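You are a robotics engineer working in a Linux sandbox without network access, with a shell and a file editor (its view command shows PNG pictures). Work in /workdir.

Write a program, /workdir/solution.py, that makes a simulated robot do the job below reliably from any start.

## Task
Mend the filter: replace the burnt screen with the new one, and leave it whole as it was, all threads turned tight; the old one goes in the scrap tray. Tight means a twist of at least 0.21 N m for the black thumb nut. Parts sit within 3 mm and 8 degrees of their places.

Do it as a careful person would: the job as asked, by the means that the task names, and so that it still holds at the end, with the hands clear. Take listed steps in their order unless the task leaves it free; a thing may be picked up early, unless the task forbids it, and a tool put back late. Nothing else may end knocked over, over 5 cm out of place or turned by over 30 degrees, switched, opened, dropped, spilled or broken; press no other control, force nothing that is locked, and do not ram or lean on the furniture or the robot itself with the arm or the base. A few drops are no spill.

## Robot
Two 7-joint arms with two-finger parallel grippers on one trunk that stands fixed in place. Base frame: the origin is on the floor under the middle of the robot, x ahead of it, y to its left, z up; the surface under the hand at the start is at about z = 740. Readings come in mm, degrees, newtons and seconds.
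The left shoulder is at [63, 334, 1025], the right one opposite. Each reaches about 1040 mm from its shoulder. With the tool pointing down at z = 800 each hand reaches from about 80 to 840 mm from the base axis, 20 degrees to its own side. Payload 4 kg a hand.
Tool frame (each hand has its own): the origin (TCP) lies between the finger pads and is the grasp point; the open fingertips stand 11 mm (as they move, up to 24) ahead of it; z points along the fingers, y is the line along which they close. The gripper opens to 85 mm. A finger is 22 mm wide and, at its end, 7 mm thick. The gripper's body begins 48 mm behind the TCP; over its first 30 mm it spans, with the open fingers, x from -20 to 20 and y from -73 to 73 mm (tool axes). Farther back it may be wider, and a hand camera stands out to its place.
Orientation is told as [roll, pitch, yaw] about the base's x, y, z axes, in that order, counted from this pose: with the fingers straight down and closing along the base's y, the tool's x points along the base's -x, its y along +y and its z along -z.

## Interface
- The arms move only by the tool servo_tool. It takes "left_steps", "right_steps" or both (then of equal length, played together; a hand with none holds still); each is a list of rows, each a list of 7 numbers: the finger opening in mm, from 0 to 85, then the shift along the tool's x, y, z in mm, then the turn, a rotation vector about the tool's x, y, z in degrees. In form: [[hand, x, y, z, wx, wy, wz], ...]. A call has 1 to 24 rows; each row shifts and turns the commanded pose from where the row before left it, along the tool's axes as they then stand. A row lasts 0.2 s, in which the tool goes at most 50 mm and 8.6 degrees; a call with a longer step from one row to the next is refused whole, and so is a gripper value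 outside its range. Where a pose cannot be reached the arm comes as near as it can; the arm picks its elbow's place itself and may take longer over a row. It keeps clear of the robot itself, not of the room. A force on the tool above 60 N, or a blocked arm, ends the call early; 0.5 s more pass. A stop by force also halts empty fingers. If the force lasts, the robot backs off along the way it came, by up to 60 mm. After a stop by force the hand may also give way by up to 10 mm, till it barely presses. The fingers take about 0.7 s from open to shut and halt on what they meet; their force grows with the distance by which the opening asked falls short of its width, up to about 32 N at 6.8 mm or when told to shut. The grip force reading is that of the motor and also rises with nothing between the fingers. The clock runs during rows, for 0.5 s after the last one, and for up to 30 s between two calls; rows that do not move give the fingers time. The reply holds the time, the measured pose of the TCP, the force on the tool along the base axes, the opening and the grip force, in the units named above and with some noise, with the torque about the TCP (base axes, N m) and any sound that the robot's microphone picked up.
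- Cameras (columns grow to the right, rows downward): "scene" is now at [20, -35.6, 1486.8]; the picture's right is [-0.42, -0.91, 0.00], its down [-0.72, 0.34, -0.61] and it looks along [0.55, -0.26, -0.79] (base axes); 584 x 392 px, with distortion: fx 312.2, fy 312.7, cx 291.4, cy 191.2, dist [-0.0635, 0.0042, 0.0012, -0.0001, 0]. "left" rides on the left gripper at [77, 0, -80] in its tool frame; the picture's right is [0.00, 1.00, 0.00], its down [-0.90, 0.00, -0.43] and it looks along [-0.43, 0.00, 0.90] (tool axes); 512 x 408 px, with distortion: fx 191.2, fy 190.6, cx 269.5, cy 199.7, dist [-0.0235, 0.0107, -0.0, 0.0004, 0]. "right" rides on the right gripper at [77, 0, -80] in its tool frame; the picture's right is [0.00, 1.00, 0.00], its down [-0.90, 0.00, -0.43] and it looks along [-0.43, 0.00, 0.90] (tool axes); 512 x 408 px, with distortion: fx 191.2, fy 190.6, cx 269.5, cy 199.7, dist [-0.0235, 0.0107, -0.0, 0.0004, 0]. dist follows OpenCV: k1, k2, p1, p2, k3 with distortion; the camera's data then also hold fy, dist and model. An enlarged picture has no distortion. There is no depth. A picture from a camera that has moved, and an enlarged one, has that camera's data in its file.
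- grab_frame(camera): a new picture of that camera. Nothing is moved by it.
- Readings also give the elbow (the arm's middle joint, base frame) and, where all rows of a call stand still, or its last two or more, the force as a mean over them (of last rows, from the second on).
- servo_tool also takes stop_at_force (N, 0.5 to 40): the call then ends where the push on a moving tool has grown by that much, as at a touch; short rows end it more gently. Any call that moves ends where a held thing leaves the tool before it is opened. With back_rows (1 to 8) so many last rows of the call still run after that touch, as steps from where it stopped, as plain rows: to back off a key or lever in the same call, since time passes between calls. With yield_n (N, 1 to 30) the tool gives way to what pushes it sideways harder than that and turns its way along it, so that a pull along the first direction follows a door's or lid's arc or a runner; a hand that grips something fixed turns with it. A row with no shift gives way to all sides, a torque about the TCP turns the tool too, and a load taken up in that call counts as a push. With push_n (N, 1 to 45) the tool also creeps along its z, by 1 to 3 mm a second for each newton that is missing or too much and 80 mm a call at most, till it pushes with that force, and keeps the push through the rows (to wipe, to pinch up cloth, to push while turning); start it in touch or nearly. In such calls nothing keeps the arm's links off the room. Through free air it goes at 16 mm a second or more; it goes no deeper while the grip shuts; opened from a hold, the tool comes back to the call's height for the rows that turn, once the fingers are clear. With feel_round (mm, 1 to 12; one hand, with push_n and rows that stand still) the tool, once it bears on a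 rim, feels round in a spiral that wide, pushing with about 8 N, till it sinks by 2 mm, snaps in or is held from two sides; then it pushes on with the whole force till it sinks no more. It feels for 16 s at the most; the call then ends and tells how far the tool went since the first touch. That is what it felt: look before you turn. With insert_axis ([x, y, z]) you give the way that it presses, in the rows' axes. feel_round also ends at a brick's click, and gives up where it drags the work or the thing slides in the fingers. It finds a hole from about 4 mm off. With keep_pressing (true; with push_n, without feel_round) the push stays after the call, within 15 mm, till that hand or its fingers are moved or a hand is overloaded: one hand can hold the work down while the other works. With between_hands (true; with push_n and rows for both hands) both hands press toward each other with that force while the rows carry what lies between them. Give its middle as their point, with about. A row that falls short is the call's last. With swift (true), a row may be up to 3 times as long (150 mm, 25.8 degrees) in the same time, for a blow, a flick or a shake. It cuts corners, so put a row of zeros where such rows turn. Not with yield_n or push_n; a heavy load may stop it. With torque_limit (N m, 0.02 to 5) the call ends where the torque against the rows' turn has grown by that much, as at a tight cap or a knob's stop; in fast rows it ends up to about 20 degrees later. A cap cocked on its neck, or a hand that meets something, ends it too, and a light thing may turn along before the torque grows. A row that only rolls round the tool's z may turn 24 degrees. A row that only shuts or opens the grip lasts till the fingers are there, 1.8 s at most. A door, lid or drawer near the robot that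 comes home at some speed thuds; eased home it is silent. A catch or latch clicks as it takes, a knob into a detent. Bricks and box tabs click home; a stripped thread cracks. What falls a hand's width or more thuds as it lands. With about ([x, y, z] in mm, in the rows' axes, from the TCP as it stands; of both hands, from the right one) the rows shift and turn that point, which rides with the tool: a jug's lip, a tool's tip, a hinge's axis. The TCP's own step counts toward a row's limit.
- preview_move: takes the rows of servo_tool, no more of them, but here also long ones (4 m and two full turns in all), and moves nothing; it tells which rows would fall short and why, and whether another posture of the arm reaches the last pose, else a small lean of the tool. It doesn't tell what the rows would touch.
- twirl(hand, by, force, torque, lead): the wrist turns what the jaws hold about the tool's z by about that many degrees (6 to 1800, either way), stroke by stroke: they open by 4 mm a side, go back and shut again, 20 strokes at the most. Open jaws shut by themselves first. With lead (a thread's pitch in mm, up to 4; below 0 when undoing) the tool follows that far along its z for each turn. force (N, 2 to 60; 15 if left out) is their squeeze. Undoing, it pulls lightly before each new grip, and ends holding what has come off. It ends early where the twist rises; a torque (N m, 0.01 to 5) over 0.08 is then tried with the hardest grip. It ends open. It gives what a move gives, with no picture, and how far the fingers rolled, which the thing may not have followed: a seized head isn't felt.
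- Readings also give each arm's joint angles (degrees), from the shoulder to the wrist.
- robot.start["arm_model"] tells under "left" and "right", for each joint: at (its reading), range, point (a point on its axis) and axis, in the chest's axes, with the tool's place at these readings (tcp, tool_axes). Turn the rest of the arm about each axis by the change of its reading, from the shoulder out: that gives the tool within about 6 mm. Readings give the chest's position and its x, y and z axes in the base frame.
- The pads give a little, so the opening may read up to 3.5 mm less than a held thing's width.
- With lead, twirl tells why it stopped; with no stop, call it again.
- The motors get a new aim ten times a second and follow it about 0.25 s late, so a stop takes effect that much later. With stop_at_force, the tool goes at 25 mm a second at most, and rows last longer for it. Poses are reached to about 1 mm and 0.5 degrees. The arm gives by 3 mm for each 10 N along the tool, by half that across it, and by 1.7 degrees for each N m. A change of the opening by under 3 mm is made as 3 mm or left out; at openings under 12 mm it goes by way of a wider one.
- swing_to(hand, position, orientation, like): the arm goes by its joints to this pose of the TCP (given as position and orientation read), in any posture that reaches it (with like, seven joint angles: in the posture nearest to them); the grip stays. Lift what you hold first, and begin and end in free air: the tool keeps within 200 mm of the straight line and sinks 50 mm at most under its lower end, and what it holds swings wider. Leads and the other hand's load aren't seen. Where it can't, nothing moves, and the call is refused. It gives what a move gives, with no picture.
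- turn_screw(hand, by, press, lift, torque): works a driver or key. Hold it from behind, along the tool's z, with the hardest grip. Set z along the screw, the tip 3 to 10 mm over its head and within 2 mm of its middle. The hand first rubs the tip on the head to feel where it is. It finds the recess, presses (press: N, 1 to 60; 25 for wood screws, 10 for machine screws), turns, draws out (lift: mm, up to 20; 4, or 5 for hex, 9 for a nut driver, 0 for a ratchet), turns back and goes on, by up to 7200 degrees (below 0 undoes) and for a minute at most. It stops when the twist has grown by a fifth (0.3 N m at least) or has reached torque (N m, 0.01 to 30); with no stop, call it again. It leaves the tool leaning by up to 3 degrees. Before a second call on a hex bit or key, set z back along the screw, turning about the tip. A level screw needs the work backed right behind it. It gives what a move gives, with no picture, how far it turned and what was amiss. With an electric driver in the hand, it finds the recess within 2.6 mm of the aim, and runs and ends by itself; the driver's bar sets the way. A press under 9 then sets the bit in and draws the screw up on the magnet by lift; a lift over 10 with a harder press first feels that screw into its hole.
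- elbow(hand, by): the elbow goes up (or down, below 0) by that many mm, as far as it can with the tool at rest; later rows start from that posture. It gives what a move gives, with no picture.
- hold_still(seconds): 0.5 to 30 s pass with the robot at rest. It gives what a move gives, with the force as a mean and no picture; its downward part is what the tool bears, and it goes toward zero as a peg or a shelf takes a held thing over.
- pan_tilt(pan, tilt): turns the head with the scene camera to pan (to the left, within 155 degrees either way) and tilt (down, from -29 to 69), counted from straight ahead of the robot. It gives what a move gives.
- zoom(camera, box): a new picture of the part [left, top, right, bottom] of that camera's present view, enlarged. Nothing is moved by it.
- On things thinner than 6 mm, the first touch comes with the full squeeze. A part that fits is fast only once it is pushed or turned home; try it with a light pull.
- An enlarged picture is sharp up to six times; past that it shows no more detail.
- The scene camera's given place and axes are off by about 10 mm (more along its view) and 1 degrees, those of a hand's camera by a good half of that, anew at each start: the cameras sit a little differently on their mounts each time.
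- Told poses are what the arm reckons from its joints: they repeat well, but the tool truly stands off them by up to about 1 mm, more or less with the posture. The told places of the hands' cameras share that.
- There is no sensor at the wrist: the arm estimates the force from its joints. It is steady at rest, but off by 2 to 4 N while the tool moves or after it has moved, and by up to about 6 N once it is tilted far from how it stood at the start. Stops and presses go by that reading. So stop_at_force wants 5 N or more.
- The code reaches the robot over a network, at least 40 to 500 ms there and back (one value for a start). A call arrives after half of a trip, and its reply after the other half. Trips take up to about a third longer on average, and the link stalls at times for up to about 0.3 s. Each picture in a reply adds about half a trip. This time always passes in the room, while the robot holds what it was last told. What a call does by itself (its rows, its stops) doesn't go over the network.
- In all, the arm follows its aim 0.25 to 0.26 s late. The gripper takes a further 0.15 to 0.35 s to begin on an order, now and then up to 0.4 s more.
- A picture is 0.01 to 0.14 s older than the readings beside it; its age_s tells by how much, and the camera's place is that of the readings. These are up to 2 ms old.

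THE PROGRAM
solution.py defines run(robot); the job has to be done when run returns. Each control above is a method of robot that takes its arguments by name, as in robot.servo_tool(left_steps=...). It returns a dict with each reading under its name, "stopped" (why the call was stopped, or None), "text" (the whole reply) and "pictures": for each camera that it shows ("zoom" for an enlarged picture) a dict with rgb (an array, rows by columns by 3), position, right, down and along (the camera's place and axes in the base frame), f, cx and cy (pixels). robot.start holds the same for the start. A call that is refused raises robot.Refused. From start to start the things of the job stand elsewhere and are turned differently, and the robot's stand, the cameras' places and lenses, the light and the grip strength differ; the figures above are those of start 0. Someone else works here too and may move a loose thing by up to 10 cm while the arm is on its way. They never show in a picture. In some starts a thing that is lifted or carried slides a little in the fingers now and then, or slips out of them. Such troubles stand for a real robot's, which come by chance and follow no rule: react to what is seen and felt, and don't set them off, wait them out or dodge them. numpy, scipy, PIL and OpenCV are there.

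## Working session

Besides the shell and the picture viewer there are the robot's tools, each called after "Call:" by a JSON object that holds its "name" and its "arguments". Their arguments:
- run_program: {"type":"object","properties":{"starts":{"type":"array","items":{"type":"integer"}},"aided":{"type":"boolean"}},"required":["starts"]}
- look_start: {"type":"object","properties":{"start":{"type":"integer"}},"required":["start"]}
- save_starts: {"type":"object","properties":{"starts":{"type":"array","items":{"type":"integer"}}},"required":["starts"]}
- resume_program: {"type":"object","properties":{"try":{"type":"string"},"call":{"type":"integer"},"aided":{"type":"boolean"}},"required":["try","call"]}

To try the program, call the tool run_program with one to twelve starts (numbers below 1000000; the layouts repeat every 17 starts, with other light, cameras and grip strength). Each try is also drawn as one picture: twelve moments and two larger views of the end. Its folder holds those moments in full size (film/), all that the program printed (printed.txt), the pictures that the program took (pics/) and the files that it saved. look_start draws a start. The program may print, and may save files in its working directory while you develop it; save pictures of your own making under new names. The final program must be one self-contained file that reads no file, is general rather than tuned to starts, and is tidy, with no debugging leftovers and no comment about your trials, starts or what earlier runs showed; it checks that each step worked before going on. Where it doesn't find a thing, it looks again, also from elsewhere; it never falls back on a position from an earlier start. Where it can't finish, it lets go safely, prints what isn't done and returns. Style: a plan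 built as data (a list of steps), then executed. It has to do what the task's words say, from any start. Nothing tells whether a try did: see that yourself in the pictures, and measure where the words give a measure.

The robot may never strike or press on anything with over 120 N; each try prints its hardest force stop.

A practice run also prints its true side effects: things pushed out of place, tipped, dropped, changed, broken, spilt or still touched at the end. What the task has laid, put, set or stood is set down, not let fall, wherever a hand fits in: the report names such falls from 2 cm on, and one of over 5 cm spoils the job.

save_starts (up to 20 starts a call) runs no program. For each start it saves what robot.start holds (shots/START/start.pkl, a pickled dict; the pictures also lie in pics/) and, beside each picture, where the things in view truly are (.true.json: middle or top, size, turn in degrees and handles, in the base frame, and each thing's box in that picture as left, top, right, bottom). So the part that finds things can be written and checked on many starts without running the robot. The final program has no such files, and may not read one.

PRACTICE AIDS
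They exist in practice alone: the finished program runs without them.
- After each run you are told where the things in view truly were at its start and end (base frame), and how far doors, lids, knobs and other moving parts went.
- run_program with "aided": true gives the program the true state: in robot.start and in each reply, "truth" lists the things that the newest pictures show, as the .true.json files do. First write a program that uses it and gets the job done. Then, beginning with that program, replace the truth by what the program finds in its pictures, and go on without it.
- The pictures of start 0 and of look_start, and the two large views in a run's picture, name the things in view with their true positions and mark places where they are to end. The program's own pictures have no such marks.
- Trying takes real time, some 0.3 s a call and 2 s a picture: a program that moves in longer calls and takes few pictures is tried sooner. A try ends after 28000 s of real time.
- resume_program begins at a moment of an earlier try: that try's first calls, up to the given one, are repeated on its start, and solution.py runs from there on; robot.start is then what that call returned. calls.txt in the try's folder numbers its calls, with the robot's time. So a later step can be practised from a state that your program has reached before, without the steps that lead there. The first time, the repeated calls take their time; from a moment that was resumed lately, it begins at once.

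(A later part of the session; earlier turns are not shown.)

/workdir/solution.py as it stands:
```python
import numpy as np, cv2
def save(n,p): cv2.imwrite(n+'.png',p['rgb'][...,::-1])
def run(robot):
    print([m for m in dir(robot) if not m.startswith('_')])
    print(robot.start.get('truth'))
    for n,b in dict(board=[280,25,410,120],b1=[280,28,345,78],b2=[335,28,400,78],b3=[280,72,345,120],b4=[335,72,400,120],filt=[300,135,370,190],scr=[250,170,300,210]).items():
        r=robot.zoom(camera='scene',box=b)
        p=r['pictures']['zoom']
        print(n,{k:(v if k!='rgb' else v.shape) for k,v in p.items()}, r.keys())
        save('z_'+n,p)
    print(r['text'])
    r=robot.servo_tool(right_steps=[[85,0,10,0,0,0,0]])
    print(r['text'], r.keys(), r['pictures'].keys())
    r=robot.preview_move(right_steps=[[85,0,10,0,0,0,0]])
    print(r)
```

```bash
cd /workdir; ls -R runs/002_start6; cut -c1-700 runs/002_start6/printed.txt | grep -v "^\[{" | grep -v "^b[1-4]\|^scr\|^filt" | head -50; cat runs/002_start6/calls.txt
```

```text
runs/002_start6:
calls.txt
film
film.png
pics
printed.txt
solution.py
z_b1.png
z_b2.png
z_b3.png
z_b4.png
z_board.png
z_filt.png
z_scr.png

runs/002_start6/film:
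00_0s.png
01_0s.png
02_0s.png
03_0s.png
04_0s.png
05_0s.png
06_2s.png
07_2s.png
08_2s.png
09_2s.png
10_2s.png
11_2s.png

runs/002_start6/pics:
000_left.json
000_left.png
000_right.json
000_right.png
000_scene.json
000_scene.png
001_zoom.json
001_zoom.png
002_zoom.json
002_zoom.png
003_zoom.json
003_zoom.png
004_zoom.json
004_zoom.png
005_zoom.json
005_zoom.png
006_zoom.json
006_zoom.png
007_zoom.json
007_zoom.png
['Refused', 'start']
board {'position': array([  24.7,   -5.1, 1483.1]), 'right': array([-0.0635, -0.998 ,  0.    ]), 'down': array([-0.8165,  0.0519, -0.575 ]), 'along': array([ 0.5739, -0.0365, -0.8181]), 'f': 1116.7, 'cx': 75.5, 'cy': 669.0, 'age_s': 0.021, 'rgb': (391, 584, 3)} dict_keys(['stopped', 'text', '3.89 times; it has an f, cx and cy of its own', 'truth', 'pictures'])
9.79 times; it has an f, cx and cy of its own
time: 2.1
left_position: [445.8, 113.8, 1131.9]
left_orientation: [0.0, 0.0, 0.1]
left_force: [0.0, 0.1, -0.2]
left_moment: [-0.03, 0.01, -0.01]
left_width: 85.1
left_grasp_force: 0.0
left_joint angles: [13.0, 19.6, -25.0, 68.8, 8.2, 93.3, 143.7]
left_elbow: [195.9, 305.0, 1422.0]
right_position: [436.2, -313.9, 1095.9]
right_orientation: [-0.1, -0.1, 0.1]
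right_force: [0.5, 0.2, -1.6]
right_moment: [0.02, -0.17, -0.18]
right_width: 85.1
right_grasp_force: 0.1
right_joint angles: [60.0, 17.6, 78.2, 89.4, -17.3, 86.8, -161.4]
right_elbow: [135.9, -219.9, 1424.1]
right joints allow a turn about the tool's z of: [50.0, -350.0]
chest position: [0.1, -0.1, 1024.8]
chest axes: [[1.0, 0.0, 0.0], [0.0, 1.0, 0.0], [0.0, 0.0, 1.0]]
head pan, tilt: [-3.6, 54.9] dict_keys(['stopped', 'text', 'time', 'left_position', 'left_orientation', 'left_force', 'left_moment', 'left_width', 'left_grasp_force', 'left_joint angles', 'left_elbow', 'right_position', 'right_orientation', 'right_force', 'right_moment', 'right_width', 'right_grasp_force', 'right_joint angles', 'right_elbow', "right joints allow a turn about the tool's z of", 'chest position', 'chest axes', 'head pan, tilt', 'truth', 'pictures']) dict_keys([])
{'stopped': None, 'text': 'every row is in reach', 'every row is in reach': '', 'truth': [{'name': 'glue filter base', 'centre': [602.0, -168.0, 804.0], 'size': [140.0, 68.0, 126.0], 'yaw': -109.0, 'tilt': 0, 'foot_top_z': [741.0, 867.0]}, {'name': 'new screen', 'centre': [535.0, 23.0, 766.0], 'size': [30.0, 30.0, 50.0], 'yaw': -118.0, 'tilt': 0, 'foot_top_z': [741.0, 791.0]}, {'name': 'filter bell', 'centre': [602.0, -168.0, 815.0], 'size': [47.0, 47.0, 75.0], 'yaw': -109.0, 'tilt': 0, 'foot_top_z': [778.0, 853.0]}, {'name': 'black thumb nut', 'centre': [602.0, -168.0, 862.0], 'size': [30.0, 30.0, 18.0], 'yaw': -109.0, 'tilt': 0, 'foot_top_z': [853.0, 871.0]}, {'name': 'scrap tray', 'top': 
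1 0.1 s zoom
2 0.2 s zoom
3 0.4 s zoom
4 0.6 s zoom
5 0.8 s zoom
6 1.0 s zoom
7 1.2 s zoom
8 2.1 s servo_tool
9 2.3 s preview_move
```

```bash
cd /workdir; cat > tmp/mont.py <<'E'
import sys,cv2,numpy as np
out=sys.argv[1]; n=int(sys.argv[2]); sc=float(sys.argv[3]); fs=sys.argv[4:]
ims=[cv2.imread(f) for f in fs]
H=max(i.shape[0] for i in ims); W=max(i.shape[1] for i in ims)
P=[]
for f,i in zip(fs,ims):
    c=np.zeros((H,W,3),np.uint8); c[:i.shape[0],:i.shape[1]]=i
    c=cv2.resize(c,None,fx=sc,fy=sc,interpolation=cv2.INTER_AREA if sc<1 else cv2.INTER_CUBIC)
    cv2.putText(c,f.split('/')[-1][:-4],(3,14),0,0.5,(0,255,255),1); P.append(c)
while len(P)%n: P.append(P[0]*0)
cv2.imwrite(out,np.vstack([np.hstack(P[k:k+n]) for k in range(0,len(P),n)]))
E
R=runs/002_start6; python3 tmp/mont.py tmp/m.png 3 1 $R/z_b1.png $R/z_b2.png $R/z_filt.png $R/z_b3.png $R/z_b4.png $R/z_scr.png
```

```text
(no output)
```

View /workdir/tmp/m.png

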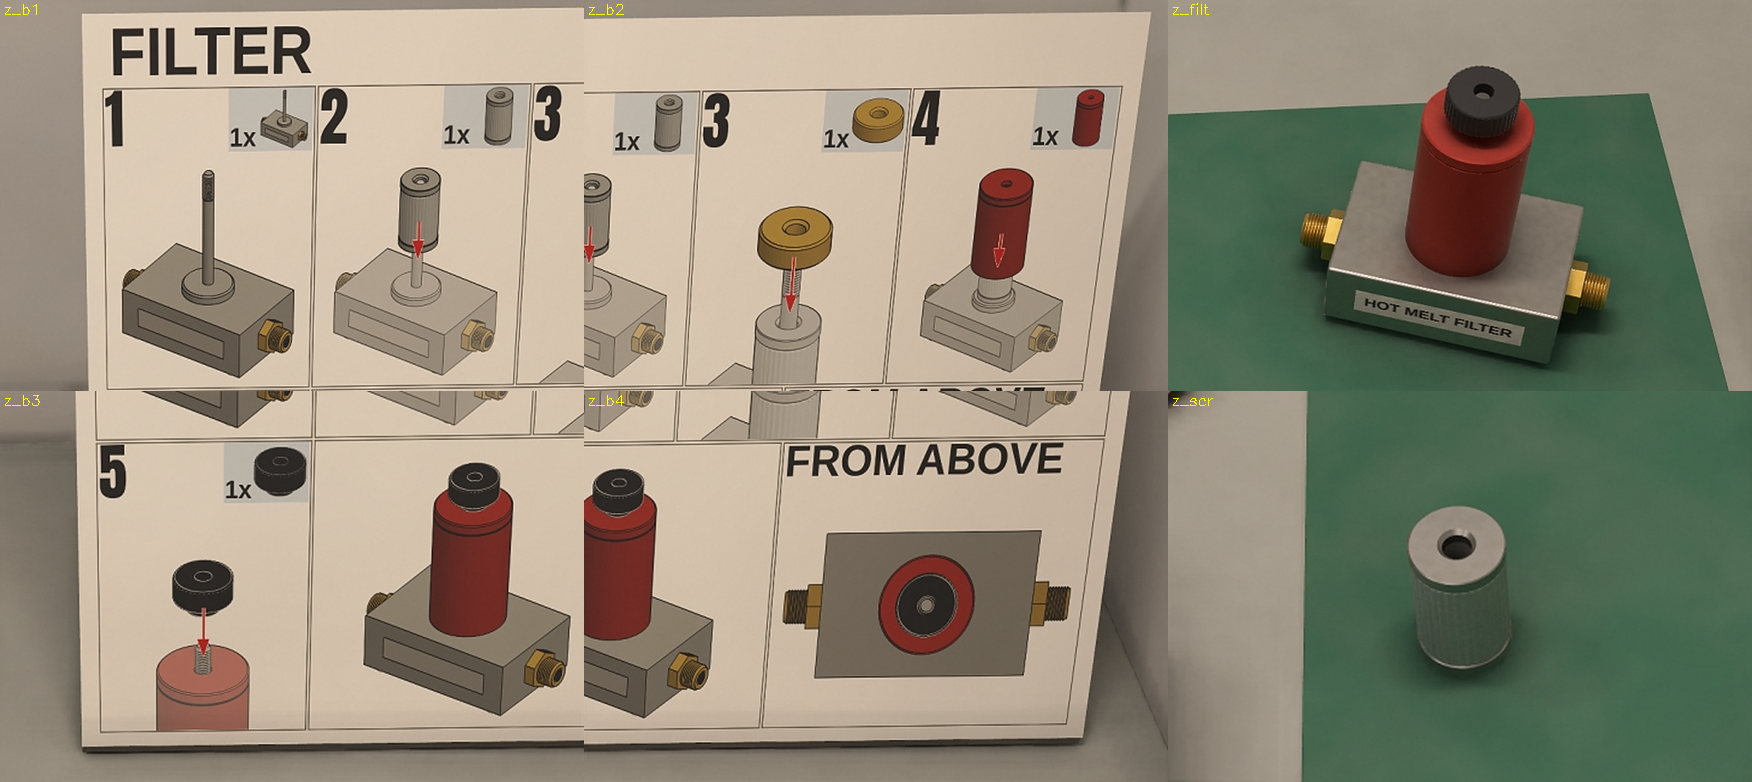

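```bash
cd /workdir; mkdir -p dev; cat > dev/lib.py <<'E'
import numpy as np, cv2, pickle
from scipy.spatial.transform import Rotation as Rot
R0=np.diag([-1.,1.,-1.])
def rot(o): return Rot.from_euler('xyz',o,degrees=True).as_matrix()@R0
class Arm:
    def __init__(s,robot,hand):
        s.r=robot; s.h=hand; s.last=robot.start; s.open=85; s.n=0
    def upd(s,r):
        if s.h+'_position' in r: s.last=r
        return r
    @property
    def p(s): return np.array(s.last[s.h+'_position'],float)
    @property
    def R(s): return rot(s.last[s.h+'_orientation'])
    def show(s,tag):
        l=s.last;h=s.h
        print(tag,'t',l['time'],l[h+'_position'],l[h+'_orientation'],'F',l[h+'_force'],'M',l[h+'_moment'],'w',l[h+'_width'],'g',l[h+'_grasp_force'],'stop',l['stopped'],l.get(h+" joints allow a turn about the tool's z of"))
    def rows(s,rows,**k): return s.upd(s.r.servo_tool(**{s.h+'_steps':[[float(x) for x in r] for r in rows]},**k))
    def go(s,p,o=None,step=40,w=None,tail=0,**k):
        if w is not None: s.open=w
        R=s.R; R1=R if o is None else rot(o)
        rv=Rot.from_matrix(R.T@R1).as_rotvec(); d=np.array(p,float)-s.p
        n=int(max(1,np.ceil(np.linalg.norm(d)/step),np.ceil(np.degrees(np.linalg.norm(rv))/8)))
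        rows=[];Rk=R
        for i in range(n):
            rows.append([s.open,*(Rk.T@d/n),*np.degrees(rv/n)]); Rk=Rk@Rot.from_rotvec(rv/n).as_matrix()
        rows+=[[s.open,0,0,0,0,0,0]]*tail
        for i in range(0,len(rows),24):
            r=s.rows(rows[i:i+24],**k)
            if r['stopped']: break
        return r
    def grip(s,w):
        s.open=w; return s.rows([[w,0,0,0,0,0,0]])
    def pic(s,name,box=None,cam=None):
        cam=cam or s.h
        r=s.r.grab_frame(camera=cam) if box is None else s.r.zoom(camera=cam,box=[float(b) for b in box])
        p=r['pictures'][cam if box is None else 'zoom']
        cv2.imwrite(name+'.png',p['rgb'][...,::-1])
        pickle.dump(dict(pic=p,read={k:v for k,v in s.last.items() if k not in('pictures','truth')},truth=r.get('truth')),open(name+'.pkl','wb'))
        return r
    def look(s,name,P,half=45):
        R=s.R; c=R.T@(np.array(P,float)-s.p)-np.array([77,0,-80])
        x,y,z=c[1],c@[-.9028,0,-.4301],c@[-.4301,0,.9028]
        u,v=269.5+191*x/z,199.7+191*y/z; h=max(191*half/z,34)
        return s.pic(name,[u-h*1.255,v-h,u+h*1.255,v+h])
def thing(r,n):
    for t in r['truth']:
        if t['name']==n and 'centre' in t: return t
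def tr(r,names=('glue filter base','black thumb nut','filter bell')):
    for t in r['truth']:
        if 'centre' in t and not any(x in t['name'] for x in('port','manif','tub','towel','slip','stamp','leaf')): print('     T',t['name'],t['centre'],t.get('size'),t.get('yaw'),t.get('tilt'),t.get('foot_top_z'))
E
cat > dev/e1.py <<'E'
def run(robot):
    A=Arm(robot,'right'); L=Arm(robot,'left')
    n=np.array(thing(robot.start,'black thumb nut')['centre'])
    L.go([400,330,1130],[0,0,0]); L.show('L')
    A.go([n[0],n[1],1000],[0,0,0]); A.show('above'); A.pic('a0')
    A.go([n[0],n[1],910],[0,0,0]); A.show('above'); 
    for i in range(3):
        A.go([n[0],n[1],910],[0,0,0]); A.show('again')
    A.pic('a1'); A.look('a1z',n,45)
    A.grip(44); A.show('open44')
    A.go([n[0],n[1],877],[0,0,0],stop_at_force=8); A.show('at')
    A.pic('a2'); A.look('a2z',n,45)
    A.grip(0); A.show('shut')
    A.look('a3z',n,45); tr(A.pic('a3s',cam='scene'))
    r=A.upd(robot.twirl(hand='right',by=-720,force=30,lead=-1.25)); print(r['text']); tr(r)
    A.look('a4z',n,45)
E
cat dev/lib.py dev/e1.py > solution.py
```

```text
(no output)
```

Call:
{"name": "run_program", "arguments": {"starts": [6], "aided": true}}

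```text
start 6: the program ran to its end; ended at 77 s after 18 calls; force stops 0; side effects: none; picture: runs/003_start6/film.png
truly, at the start (base frame, mm): glue filter base middle [602.0, -168.0, 804.0], turned -109.0 degrees; new screen middle [535.0, 23.0, 766.0], turned -118.0 degrees; filter bell middle [602.0, -168.0, 815.0], turned -109.0 degrees; black thumb nut middle [602.0, -168.0, 862.0], turned -109.0 degrees; scrap tray top [427.0, -153.0, 745.0], turned -90.0 degrees; yellow port cap middle [440.0, -325.0, 749.0], turned -90.0 degrees; yellow port cap middle [385.0, -325.0, 749.0], turned -90.0 degrees; yellow port cap middle [440.0, -380.0, 749.0], turned -90.0 degrees; yellow port cap middle [385.0, -380.0, 749.0], turned -90.0 degrees; glue manifold middle [565.0, -355.0, 763.0], turned 180.0 degrees; scrap tray middle [427.0, -153.0, 756.0], turned -90.0 degrees; tub middle [440.0, 220.0, 765.0], turned -90.0 degrees; towel middle [656.0, 204.0, 758.0], its own corners [[639.0, 206.0, 741.0], [630.0, 134.0, 743.0], [608.0, 144.0, 749.0], [676.0, 318.0, 741.0]], 24% lying open
truly, at the end (base frame, mm): glue filter base middle [602.0, -168.0, 804.0], turned -109.0 degrees; new screen middle [535.0, 23.0, 766.0], turned -118.0 degrees; filter bell middle [602.0, -168.0, 815.0], turned -109.0 degrees; black thumb nut middle [602.0, -168.0, 864.0], turned -108.0 degrees; scrap tray top [427.0, -153.0, 745.0], turned -90.0 degrees; scrap tray middle [427.0, -153.0, 756.0], turned -90.0 degrees; glue manifold middle [565.0, -355.0, 763.0], turned 180.0 degrees; yellow port cap middle [440.0, -325.0, 749.0], turned -90.0 degrees; yellow port cap middle [440.0, -380.0, 749.0], turned -90.0 degrees; yellow port cap middle [385.0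, -325.0, 749.0], turned -90.0 degrees; rubber stamp middle [490.0, 505.0, 918.0], turned -90.0 degrees; test record slip middle [375.0, 490.0, 881.0], its own corners [[325.0, 524.0, 880.0], [325.0, 456.0, 881.0], [425.0, 456.0, 880.0], [425.0, 524.0, 880.0]], 100% lying open; yellow port cap middle [385.0, -380.0, 749.0], turned -90.0 degrees; test record slip middle [379.0, 562.0, 881.0], its own corners [[329.0, 596.0, 880.0], [329.0, 528.0, 880.0], [429.0, 528.0, 880.0], [429.0, 596.0, 880.0]], 100% lying open; ink pad middle [485.0, 605.0, 886.0], turned -88.0 degrees; bronze bush middle [590.0, 585.0, 912.0], slid to 0.0 (shut 0.0, open 10.0)
truly, parts that move: bronze bush slides from 0 (shut) to 10 (open) mm: 0 at the start, 0 to 0 on the way, 0 at the end
top None [10.0, -360.0]
again t 8.4 [602.1, -167.7, 909.9] [0.1, 0.2, -0.2] F [-0.7, 0.5, -0.2] M [-0.07, -0.16, 0.02] w 85.1 g 0.0 stop None [10.0, -360.0]
open44 t 10.7 [602.6, -167.7, 910.1] [0.1, -0.3, 0.2] F [-0.2, -0.6, 0.5] M [0.06, -0.15, -0.03] w 44.0 g 0.1 stop None [10.0, -360.0]
at t 12.6 [601.9, -168.1, 876.6] [0.1, 0.2, 0.1] F [0.1, 0.9, 0.2] M [-0.05, -0.09, 0.11] w 44.0 g 0.1 stop None [10.0, -360.0]
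shut t 14.9 [601.9, -167.9, 877.2] [0.2, 0.2, -0.2] F [0.5, 1.2, 0.0] M [0.05, -0.03, 0.05] w 29.7 g 41.8 stop None [10.0, -360.0]
     T glue filter base [602.0, -168.0, 804.0] [140.0, 68.0, 126.0] -109.0 0 [741.0, 867.0]
     T new screen [535.0, 23.0, 766.0] [30.0, 30.0, 50.0] -118.0 0 [741.0, 791.0]
     T filter bell [602.0, -168.0, 815.0] [47.0, 47.0, 75.0] -109.0 0 [778.0, 853.0]
     T black thumb nut [602.0, -168.0, 862.0] [30.0, 30.0, 18.0] -109.0 0 [853.0, 871.0]
     T scrap tray [427.0, -153.0, 756.0] [110.0, 90.0, 30.0] -90.0 0 [741.0, 771.0]
     T ink pad [485.0, 605.0, 886.0] [90.0, 60.0, 12.0] -88.0 0 [880.0, 892.0]
     T bronze bush [590.0, 585.0, 912.0] None None None None
time: 76.8
left_position: [400.0, 329.9, 1130.0]
left_orientation: [0.0, 0.0, 0.1]
left_force: [0.4, -0.6, -0.9]
left_mean force: [0.39, -0.5, -1.07]
left_moment: [-0.01, -0.03, -0.03]
left_width: 85.1
left_grasp_force: 0.0
left_joint angles: [-40.8, 6.4, -45.7, 86.4, 4.6, 89.2, 175.1]
left_elbow: [87.0, 363.1, 1443.0]
right_position: [601.9, -167.7, 879.0]
right_orientation: [0.8, -0.3, 179.7]
right_force: [0.0, 2.2, 1.0]
right_mean force: [-0.05, 2.25, 0.79]
right_moment: [-0.11, -0.01, -0.09]
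right_width: 44.5
right_grasp_force: 0.1
right_joint angles: [20.5, 43.2, 6.9, 73.9, -4.5, 63.7, -13.7]
right_elbow: [332.0, -233.9, 1331.0]
chest position: [0.1, -0.1, 1024.8]
chest axes: [[1.0, 0.0, 0.0], [0.0, 1.0, 0.0], [0.0, 0.0, 1.0]]
head pan, tilt: [-3.6, 54.9]
fingers rolled: -720.0
strokes: 5
     T glue filter base [602.0, -168.0, 804.0] [140.0, 68.0, 126.0] -109.0 0 [741.0, 867.0]
     T new screen [535.0, 23.0, 766.0] [30.0, 30.0, 50.0] -118.0 0 [741.0, 791.0]
     T filter bell [602.0, -168.0, 815.0] [47.0, 47.0, 75.0] -109.0 0 [778.0, 853.0]
     T black thumb nut [602.0, -168.0, 864.0] [30.0, 30.0, 18.0] -108.0 0 [855.0, 873.0]
     T scrap tray [427.0, -153.0, 756.0] [110.0, 90.0, 30.0] -90.0 0 [741.0, 771.0]
     T ink pad [485.0, 605.0, 886.0] [90.0, 60.0, 12.0] -88.0 0 [880.0, 892.0]
     T bronze bush [590.0, 585.0, 912.0] None None None None
```

```bash
cd /workdir; R=runs/003_start6; head -7 $R/printed.txt; cat $R/calls.txt; python3 tmp/mont.py tmp/m.png 4 0.9 $R/a0.png $R/a1.png $R/a1z.png $R/a2.png $R/a2z.png $R/a3z.png $R/a3s.png $R/a4z.png
```

```text
L t 2.4 [399.9, 329.9, 1129.9] [0.0, -0.1, 0.0] F [0.1, -0.9, -0.8] M [-0.08, -0.07, -0.08] w 85.1 g 0.0 stop None [0.0, -350.0]
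above t 4.5 [602.1, -168.1, 999.5] [0.0, 0.0, 0.1] F [-0.7, 1.6, -1.8] M [-0.18, -0.02, -0.05] w 85.1 g 0.1 stop None [10.0, -360.0]
above t 5.9 [602.4, -168.1, 910.6] [0.0, -0.1, 0.1] F [1.0, -0.1, 0.3] M [-0.01, 0.09, 0.03] w 85.1 g 0.0 stop None [10.0, -360.0]
again t 6.7 [602.4, -168.1, 910.6] [0.0, -0.1, 0.1] F [0.4, 0.1, 0.0] M [-0.03, 0.01, 0.03] w 85.1 g 0.1 stop None [10.0, -360.0]
again t 7.6 [601.1, -168.1, 909.5] [0.0, 0.2, -0.3] F [-0.4, 0.7, -0.1] M [-0.15, -0.14, -0.02] w 85.1 g 0.1 stop None [10.0, -360.0]
again t 8.4 [602.1, -167.7, 909.9] [0.1, 0.2, -0.2] F [-0.7, 0.5, -0.2] M [-0.07, -0.16, 0.02] w 85.1 g 0.0 stop None [10.0, -360.0]
open44 t 10.7 [602.6, -167.7, 910.1] [0.1, -0.3, 0.2] F [-0.2, -0.6, 0.5] M [0.06, -0.15, -0.03] w 44.0 g 0.1 stop None [10.0, -360.0]
1 2.4 s servo_tool
2 4.5 s servo_tool
3 4.6 s grab_frame
4 5.9 s servo_tool
5 6.7 s servo_tool
6 7.6 s servo_tool
7 8.4 s servo_tool
8 8.5 s grab_frame
9 8.7 s zoom
10 10.7 s servo_tool
11 12.6 s servo_tool
12 12.8 s grab_frame
13 12.9 s zoom
14 14.9 s servo_tool
15 15.1 s zoom
16 15.2 s grab_frame
17 76.8 s twirl
18 76.9 s zoom
```

View /workdir/tmp/m.png

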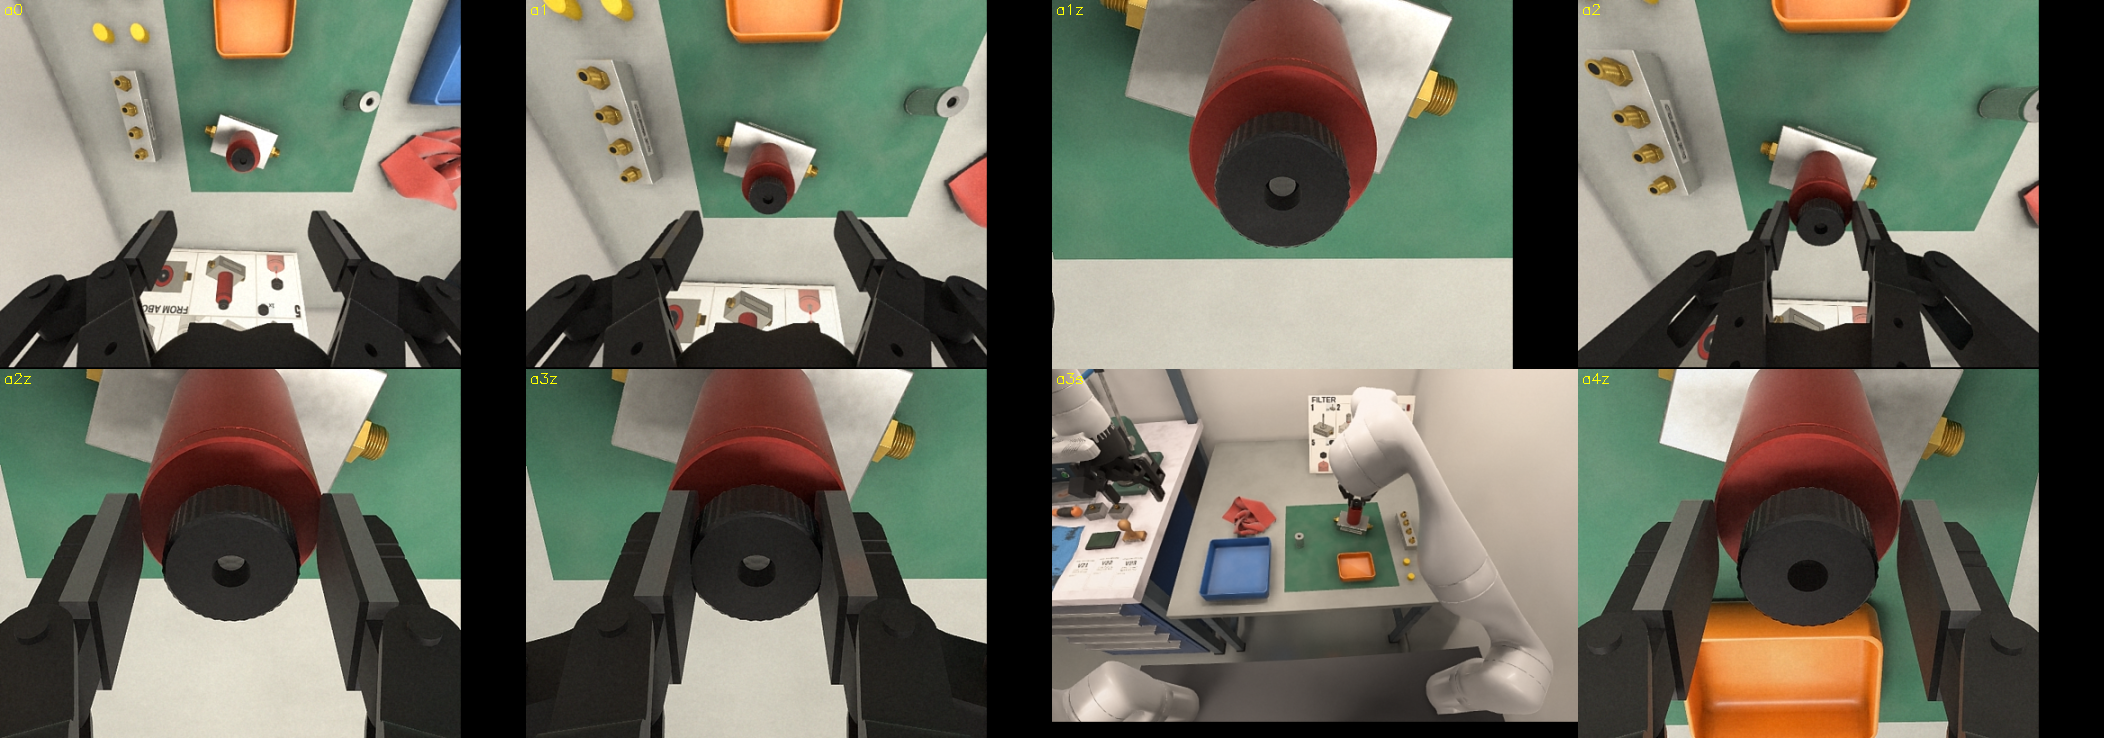

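```bash
cd /workdir; cat > dev/e2.py <<'E'
def run(robot):
    A=Arm(robot,'right'); L=Arm(robot,'left')
    n=np.array([602,-168,862.])
    A.open=44.5
    A.upd(robot.hold_still(seconds=0.5))
    for i in range(4):
        r=A.upd(robot.twirl(hand='right',by=-1800,force=30,lead=-1.25)); print(r['text'].split('head pan')[1]); A.show('tw'); tr(r)
        if r['right_width']<35: break
    A.look('a4z',n+[0,0,10],45)
    A.open=0
    A.go(A.p+[0,0,30],stop_at_force=10); A.show('up')
    tr(A.look('a5z',n+[0,0,20],50))
E
cat dev/lib.py dev/e2.py > solution.py
```

```text
(no output)
```

Call:
{"name": "resume_program", "arguments": {"try": "003_start6", "call": 17, "aided": true}}

```text
start 6: the program ran to its end; ended at 212 s after 6 calls; force stops 0; side effects: gf nut is still touched; picture: runs/004_start6/film.png
truly, at the start (base frame, mm): glue filter base middle [602.0, -168.0, 804.0], turned -109.0 degrees; new screen middle [535.0, 23.0, 766.0], turned -118.0 degrees; filter bell middle [602.0, -168.0, 815.0], turned -109.0 degrees; black thumb nut middle [602.0, -168.0, 862.0], turned -109.0 degrees; scrap tray top [427.0, -153.0, 745.0], turned -90.0 degrees; yellow port cap middle [440.0, -325.0, 749.0], turned -90.0 degrees; yellow port cap middle [385.0, -325.0, 749.0], turned -90.0 degrees; yellow port cap middle [440.0, -380.0, 749.0], turned -90.0 degrees; yellow port cap middle [385.0, -380.0, 749.0], turned -90.0 degrees; glue manifold middle [565.0, -355.0, 763.0], turned 180.0 degrees; scrap tray middle [427.0, -153.0, 756.0], turned -90.0 degrees; tub middle [440.0, 220.0, 765.0], turned -90.0 degrees; towel middle [656.0, 204.0, 758.0], its own corners [[639.0, 206.0, 741.0], [630.0, 134.0, 743.0], [608.0, 144.0, 749.0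], [676.0, 318.0, 741.0]], 24% lying open
truly, at the end (base frame, mm): glue filter base middle [602.0, -168.0, 804.0], turned -109.0 degrees; new screen middle [535.0, 23.0, 766.0], turned -118.0 degrees; filter bell middle [602.0, -168.0, 815.0], turned -109.0 degrees; black thumb nut middle [602.0, -169.0, 905.0], turned -73.0 degrees; scrap tray top [427.0, -153.0, 745.0], turned -90.0 degrees; scrap tray middle [427.0, -153.0, 756.0], turned -90.0 degrees; glue manifold middle [565.0, -355.0, 763.0], turned 180.0 degrees; yellow port cap middle [440.0, -325.0, 749.0], turned -90.0 degrees; rubber stamp middle [490.0, 505.0, 918.0], turned -90.0 degrees; test record slip middle [375.0, 490.0, 881.0], its own corners [[325.0, 524.0, 880.0], [325.0, 456.0, 881.0], [425.0, 456.0, 880.0], [425.0, 524.0, 880.0]], 100% lying open; yellow port cap middle [440.0, -380.0, 749.0], turned -90.0 degrees; yellow port cap middle [385.0, -325.0, 749.0], turned -90.0 degrees; test record slip middle [379.0, 562.0, 881.0], its own corners [[329.0, 596.0, 880.0], [329.0, 528.0, 880.0], [429.0, 528.0, 880.0], [429.0, 596.0, 880.0]], 100% lying open; yellow port cap middle [385.0, -380.0, 749.0], turned -90.0 degrees; ink pad middle [485.0, 605.0, 886.0], turned -88.0 degrees; bronze bush middle [590.0, 585.0, 912.0], slid to 0.0 (shut 0.0, open 10.0)
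truly, parts that move: bronze bush slides from 0 (shut) to 10 (open) mm: 0 at the start, 0 to 0 on the way, 0 at the end
, tilt: [-3.6, 54.9]
fingers rolled: -750.0
strokes: 5
tw t 140.6 [602.0, -167.7, 881.3] [-0.5, 0.3, 29.4] F [0.5, 2.0, -0.5] M [-0.35, 0.09, 0.08] w 44.0 g 0.0 stop None None
     T glue filter base [602.0, -168.0, 804.0] [140.0, 68.0, 126.0] -109.0 0 [741.0, 867.0]
     T new screen [535.0, 23.0, 766.0] [30.0, 30.0, 50.0] -118.0 0 [741.0, 791.0]
     T filter bell [602.0, -168.0, 815.0] [47.0, 47.0, 75.0] -109.0 0 [778.0, 853.0]
     T black thumb nut [602.0, -168.0, 867.0] [30.0, 30.0, 18.0] -74.0 0 [858.0, 876.0]
     T scrap tray [427.0, -153.0, 756.0] [110.0, 90.0, 30.0] -90.0 0 [741.0, 771.0]
     T ink pad [485.0, 605.0, 886.0] [90.0, 60.0, 12.0] -88.0 0 [880.0, 892.0]
     T bronze bush [590.0, 585.0, 912.0] None None None None
, tilt: [-3.6, 54.9]
fingers rolled: -720.0
strokes: 5
stopped: it has come off its thread and is still held
tw t 209.8 [602.4, -168.1, 889.5] [-0.2, -0.5, 29.7] F [0.4, 0.9, -0.3] M [-0.13, -0.05, -0.07] w 29.1 g 42.0 stop it has come off its thread and is still held None
     T glue filter base [602.0, -168.0, 804.0] [140.0, 68.0, 126.0] -109.0 0 [741.0, 867.0]
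     T new screen [535.0, 23.0, 766.0] [30.0, 30.0, 50.0] -118.0 0 [741.0, 791.0]
     T filter bell [602.0, -168.0, 815.0] [47.0, 47.0, 75.0] -109.0 0 [778.0, 853.0]
     T black thumb nut [602.0, -169.0, 874.0] [30.0, 30.0, 18.0] -73.0 1 [865.0, 884.0]
     T scrap tray [427.0, -153.0, 756.0] [110.0, 90.0, 30.0] -90.0 0 [741.0, 771.0]
     T ink pad [485.0, 605.0, 886.0] [90.0, 60.0, 12.0] -88.0 0 [880.0, 892.0]
     T bronze bush [590.0, 585.0, 912.0] None None None None
up t 211.8 [602.3, -167.9, 919.9] [-0.2, -0.5, 29.7] F [1.6, -0.3, -1.4] M [0.0, 0.12, -0.18] w 29.1 g 42.5 stop None [360.0, -10.0]
     T glue filter base [602.0, -168.0, 804.0] [140.0, 68.0, 126.0] -109.0 0 [741.0, 867.0]
     T new screen [535.0, 23.0, 766.0] [30.0, 30.0, 50.0] -118.0 0 [741.0, 791.0]
     T filter bell [602.0, -168.0, 815.0] [47.0, 47.0, 75.0] -109.0 0 [778.0, 853.0]
     T black thumb nut [602.0, -169.0, 905.0] [30.0, 30.0, 18.0] -73.0 1 [896.0, 914.0]
     T scrap tray [427.0, -153.0, 756.0] [110.0, 90.0, 30.0] -90.0 0 [741.0, 771.0]
     T ink pad [485.0, 605.0, 886.0] [90.0, 60.0, 12.0] -88.0 0 [880.0, 892.0]
     T bronze bush [590.0, 585.0, 912.0] None None None None
```

```bash
cd /workdir; R=$(ls -d runs/* | tail -1); cat $R/printed.txt $R/calls.txt; python3 tmp/mont.py tmp/m.png 2 1 $R/a4z.png $R/a5z.png
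```

```text
, tilt: [-3.6, 54.9]
fingers rolled: -750.0
strokes: 5
tw t 140.6 [602.0, -167.7, 881.3] [-0.5, 0.3, 29.4] F [0.5, 2.0, -0.5] M [-0.35, 0.09, 0.08] w 44.0 g 0.0 stop None None
     T glue filter base [602.0, -168.0, 804.0] [140.0, 68.0, 126.0] -109.0 0 [741.0, 867.0]
     T new screen [535.0, 23.0, 766.0] [30.0, 30.0, 50.0] -118.0 0 [741.0, 791.0]
     T filter bell [602.0, -168.0, 815.0] [47.0, 47.0, 75.0] -109.0 0 [778.0, 853.0]
     T black thumb nut [602.0, -168.0, 867.0] [30.0, 30.0, 18.0] -74.0 0 [858.0, 876.0]
     T scrap tray [427.0, -153.0, 756.0] [110.0, 90.0, 30.0] -90.0 0 [741.0, 771.0]
     T ink pad [485.0, 605.0, 886.0] [90.0, 60.0, 12.0] -88.0 0 [880.0, 892.0]
     T bronze bush [590.0, 585.0, 912.0] None None None None
, tilt: [-3.6, 54.9]
fingers rolled: -720.0
strokes: 5
stopped: it has come off its thread and is still held
tw t 209.8 [602.4, -168.1, 889.5] [-0.2, -0.5, 29.7] F [0.4, 0.9, -0.3] M [-0.13, -0.05, -0.07] w 29.1 g 42.0 stop it has come off its thread and is still held None
     T glue filter base [602.0, -168.0, 804.0] [140.0, 68.0, 126.0] -109.0 0 [741.0, 867.0]
     T new screen [535.0, 23.0, 766.0] [30.0, 30.0, 50.0] -118.0 0 [741.0, 791.0]
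     T filter bell [602.0, -168.0, 815.0] [47.0, 47.0, 75.0] -109.0 0 [778.0, 853.0]
     T black thumb nut [602.0, -169.0, 874.0] [30.0, 30.0, 18.0] -73.0 1 [865.0, 884.0]
     T scrap tray [427.0, -153.0, 756.0] [110.0, 90.0, 30.0] -90.0 0 [741.0, 771.0]
     T ink pad [485.0, 605.0, 886.0] [90.0, 60.0, 12.0] -88.0 0 [880.0, 892.0]
     T bronze bush [590.0, 585.0, 912.0] None None None None
up t 211.8 [602.3, -167.9, 919.9] [-0.2, -0.5, 29.7] F [1.6, -0.3, -1.4] M [0.0, 0.12, -0.18] w 29.1 g 42.5 stop None [360.0, -10.0]
     T glue filter base [602.0, -168.0, 804.0] [140.0, 68.0, 126.0] -109.0 0 [741.0, 867.0]
     T new screen [535.0, 23.0, 766.0] [30.0, 30.0, 50.0] -118.0 0 [741.0, 791.0]
     T filter bell [602.0, -168.0, 815.0] [47.0, 47.0, 75.0] -109.0 0 [778.0, 853.0]
     T black thumb nut [602.0, -169.0, 905.0] [30.0, 30.0, 18.0] -73.0 1 [896.0, 914.0]
     T scrap tray [427.0, -153.0, 756.0] [110.0, 90.0, 30.0] -90.0 0 [741.0, 771.0]
     T ink pad [485.0, 605.0, 886.0] [90.0, 60.0, 12.0] -88.0 0 [880.0, 892.0]
     T bronze bush [590.0, 585.0, 912.0] None None None None
1 2.4 s servo_tool
2 4.5 s servo_tool
3 4.6 s grab_frame
4 5.9 s servo_tool
5 6.7 s servo_tool
6 7.6 s servo_tool
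7 8.4 s servo_tool
8 8.5 s grab_frame
9 8.7 s zoom
10 10.7 s servo_tool
11 12.6 s servo_tool
12 12.8 s grab_frame
13 12.9 s zoom
14 14.9 s servo_tool
15 15.1 s zoom
16 15.2 s grab_frame
17 76.8 s twirl
18 77.9 s hold_still
19 140.6 s twirl
20 209.8 s twirl
21 209.9 s zoom
22 211.8 s servo_tool
23 211.9 s zoom
```

View /workdir/tmp/m.png

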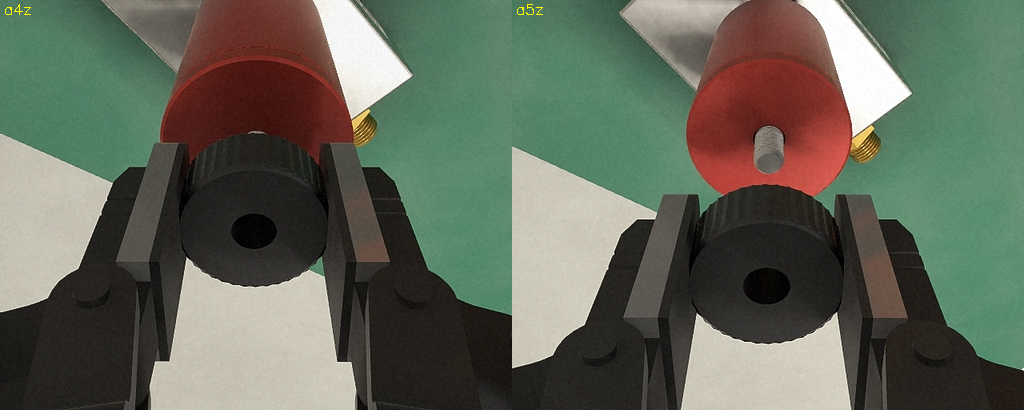

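```bash
cd /workdir; cat > dev/e3.py <<'E'
import time
def seen(A):
    r=A.r.grab_frame(camera=A.h); return r
def get(A,key,mem={}):
    r=seen(A)
    for t in r['truth']:
        if 'centre' in t: mem[t['name']]=t
    for n,t in mem.items():
        if key(n): return t
def spin(A,deg,w_open,**k):
    n=int(np.ceil(abs(deg)/24)); d=deg/n
    A.open=0
    r=A.rows([[0,0,0,0,0,0,0]]+[[0,0,0,1.25*d/360,0,0,d]]*n,**k); A.show(' spun')
    if r['stopped']: return r
    A.open=w_open
    r=A.rows([[w_open,0,0,0,0,0,0]]+[[w_open,0,0,0,0,0,-d]]*n); A.show(' back')
    return r
def run(robot):
    t0=time.time()
    A=Arm(robot,'right'); L=Arm(robot,'left')
    f=np.array(thing(robot.start,'black thumb nut')['centre'][:2])
    sc=np.array(thing(robot.start,'new screen')['centre'][:2]); ty=np.array(thing(robot.start,'scrap tray')['centre'][:2])
    cap=np.max([t['centre'][:2] for t in robot.start['truth'] if 'port cap' in t['name']],axis=0)
    print(f,sc,ty,cap)
    tub=np.array(thing(robot.start,'tub')['centre'][:2])
    obs=[(f,85),(sc,20),(ty,65)]; spots=[]
    G=np.array([[x,y] for x in np.arange(tub[0]-60,tub[0]+220,5) for y in np.arange(tub[1]-450,tub[1]-190,5)])
    for i in range(3):
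        d=np.min([np.linalg.norm(G-c,axis=1)-r for c,r in obs],axis=0); j=d.argmax(); spots.append(G[j]); obs.append((G[j],25)); print('spot',G[j],d[j])
    L.go([400,330,1130],[0,0,0])
    Y=[0,0,90]
    A.go([*f,1020],Y); A.show('above'); print(A.last['right_joint angles']); A.pic('survey')
    for i,(yw,z) in enumerate([(90,915),(170,915),(260,915),(170,990),(50,915)]):
        A.go([*f,z],[0,0,yw],tail=2); A.show('cal'); print(A.last['right_joint angles']); A.look(f'cal{i}',[*f,850],50)
    A.go([*f,877],[0,0,50],w=42); A.show('at')
    for i in range(6):
        spin(A,-288,39); tr(A.last)
    print('real',time.time()-t0)
    for i in range(3):
        r=A.upd(robot.twirl(hand='right',by=-720,force=30,lead=-1.25)); print(r['text'].split('head pan')[1]); A.show('tw'); tr(r)
        if r['right_width']<35: break
    print('real',time.time()-t0)
    A.open=0
    A.go(A.p+[0,0,35]); A.show('up'); print(A.last['right_joint angles'])
    tr(A.look('nut_up',A.p-[0,0,30],50))
    j7=A.last['right_joint angles'][6]; yw=A.last['right_orientation'][2]
    tot=(yw-90)%360 if j7>-60 else (yw-90+180)%360-180
    A.go(A.p,[0,0,yw-tot/2]); A.go([*f,A.p[2]],Y)
    tr(A.look('nut_up2',A.p-[0,0,30],50))
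    def put(name,xy,zfoot,drop,w):
        A.go([*xy,max(A.p[2],930)],Y); A.go([*xy,zfoot+drop+12],Y); A.look(name+'_over',A.p-[0,0,drop/2],55)
        A.go([*xy,zfoot+drop-4],Y,stop_at_force=6); A.show(name+' down')
        A.grip(w); A.go(A.p+[0,0,50],Y); tr(A.look(name+'_laid',[*xy,zfoot+20],50)); A.go([*xy,950],Y)
    put('nut',spots[0],741,24,50)
    A.go([*f,930],Y,w=64); A.look('bell_on',[*f,830],55)
    A.go([*f,852],Y,stop_at_force=8); A.grip(0); A.show('bell'); A.look('bell_held0',[*f,830],55)
    A.go([*f,975],Y,step=15); A.show('bell up'); r=A.look('bell_held1',A.p-[0,0,40],60); tr(r)
    put('bell',spots[1],741,852-778,66)
    A.go([*f,930],Y,w=50); r=A.look('ring_on',[*f,830],50); tr(r); A.pic('ring_wide')
    ring=[t for t in r['truth'] if 'centre' in t and np.linalg.norm(np.array(t['centre'][:2])-f)<10 and 'base' not in t['name'] and 'screen' not in t['name']][0]
    old=thing(r,'burnt screen'); print(ring,old)
    for i,yw in enumerate([180,90]):
        A.go([*f,890],[0,0,yw],tail=2); A.look(f'ring_on{i}',[*f,830],45)
    zr=ring['foot_top_z'][0]+22
    A.go([*f,zr],Y,stop_at_force=8); A.grip(0); A.show('ring'); A.look('ring_held0',[*f,zr-15],45)
    A.go([*f,920],Y,step=15); A.show('ring up'); tr(A.look('ring_held1',A.p-[0,0,30],55))
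    put('ring',spots[2],741,22,50)
    A.go([*f,900],Y,w=48); A.look('old_on',[*f,825],50)
    zo=old['foot_top_z'][1]+0
    A.go([*f,zo],Y,stop_at_force=8); A.grip(0); A.show('old'); A.look('old_held0',[*f,zo-15],50)
    A.go([*f,940],Y,step=15); A.show('old up'); tr(A.look('old_held1',A.p-[0,0,40],60))
    put('old',ty,745,50,48)
    A.go([*f,900],Y,w=48); A.look('rod',[*f,825],55)
    print('real',time.time()-t0)
    def pick(name,key,dz,w):
        t=get(A,key); xy=t['centre'][:2]
        A.go([*xy,950],Y,w=w); t=get(A,key); xy=t['centre'][:2]
        A.go([*xy,741+dz+45],Y); A.look(name+'_see',t['centre'],45)
        A.go([*xy,741+dz],Y,stop_at_force=8); A.grip(0); A.show(name+' grip'); A.look(name+'_got0',[*xy,t['foot_top_z'][1]-10],50)
        A.go([*xy,880+dz],Y)
    def fit(name,dz,zfoot,w):
        A.go([*f,875+dz],Y,tail=2); A.show(name+' aim'); tr(A.look(name+'_aim',A.p-[0,0,dz/2+5],55))
        A.go([*f,zfoot+dz-4],Y,stop_at_force=7); A.show(name+' in'); tr(A.look(name+'_in',A.p-[0,0,dz/2],55))
        if w: A.grip(w); A.go([*f,950],Y)
    pick('new',lambda n:n=='new screen',50,48); fit('new',50,old['foot_top_z'][0],48)
    pick('ring',lambda n:n==ring['name'],22,48); fit('ring',22,ring['foot_top_z'][0],48)
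    pick('bell',lambda n:n=='filter bell',74,66); fit('bell',74,778,66)
    pick('nut',lambda n:n=='black thumb nut',24,48); fit('nut',24,858,0)
    print('real',time.time()-t0)
    r=A.upd(robot.twirl(hand='right',by=360,force=30,lead=1.25,torque=0.3)); print(r['text'].split('head pan')[1]); A.show('tw'); tr(r)
    print('real',time.time()-t0)
E
cat dev/lib.py dev/e3.py > solution.py
```

```text
(no output)
```

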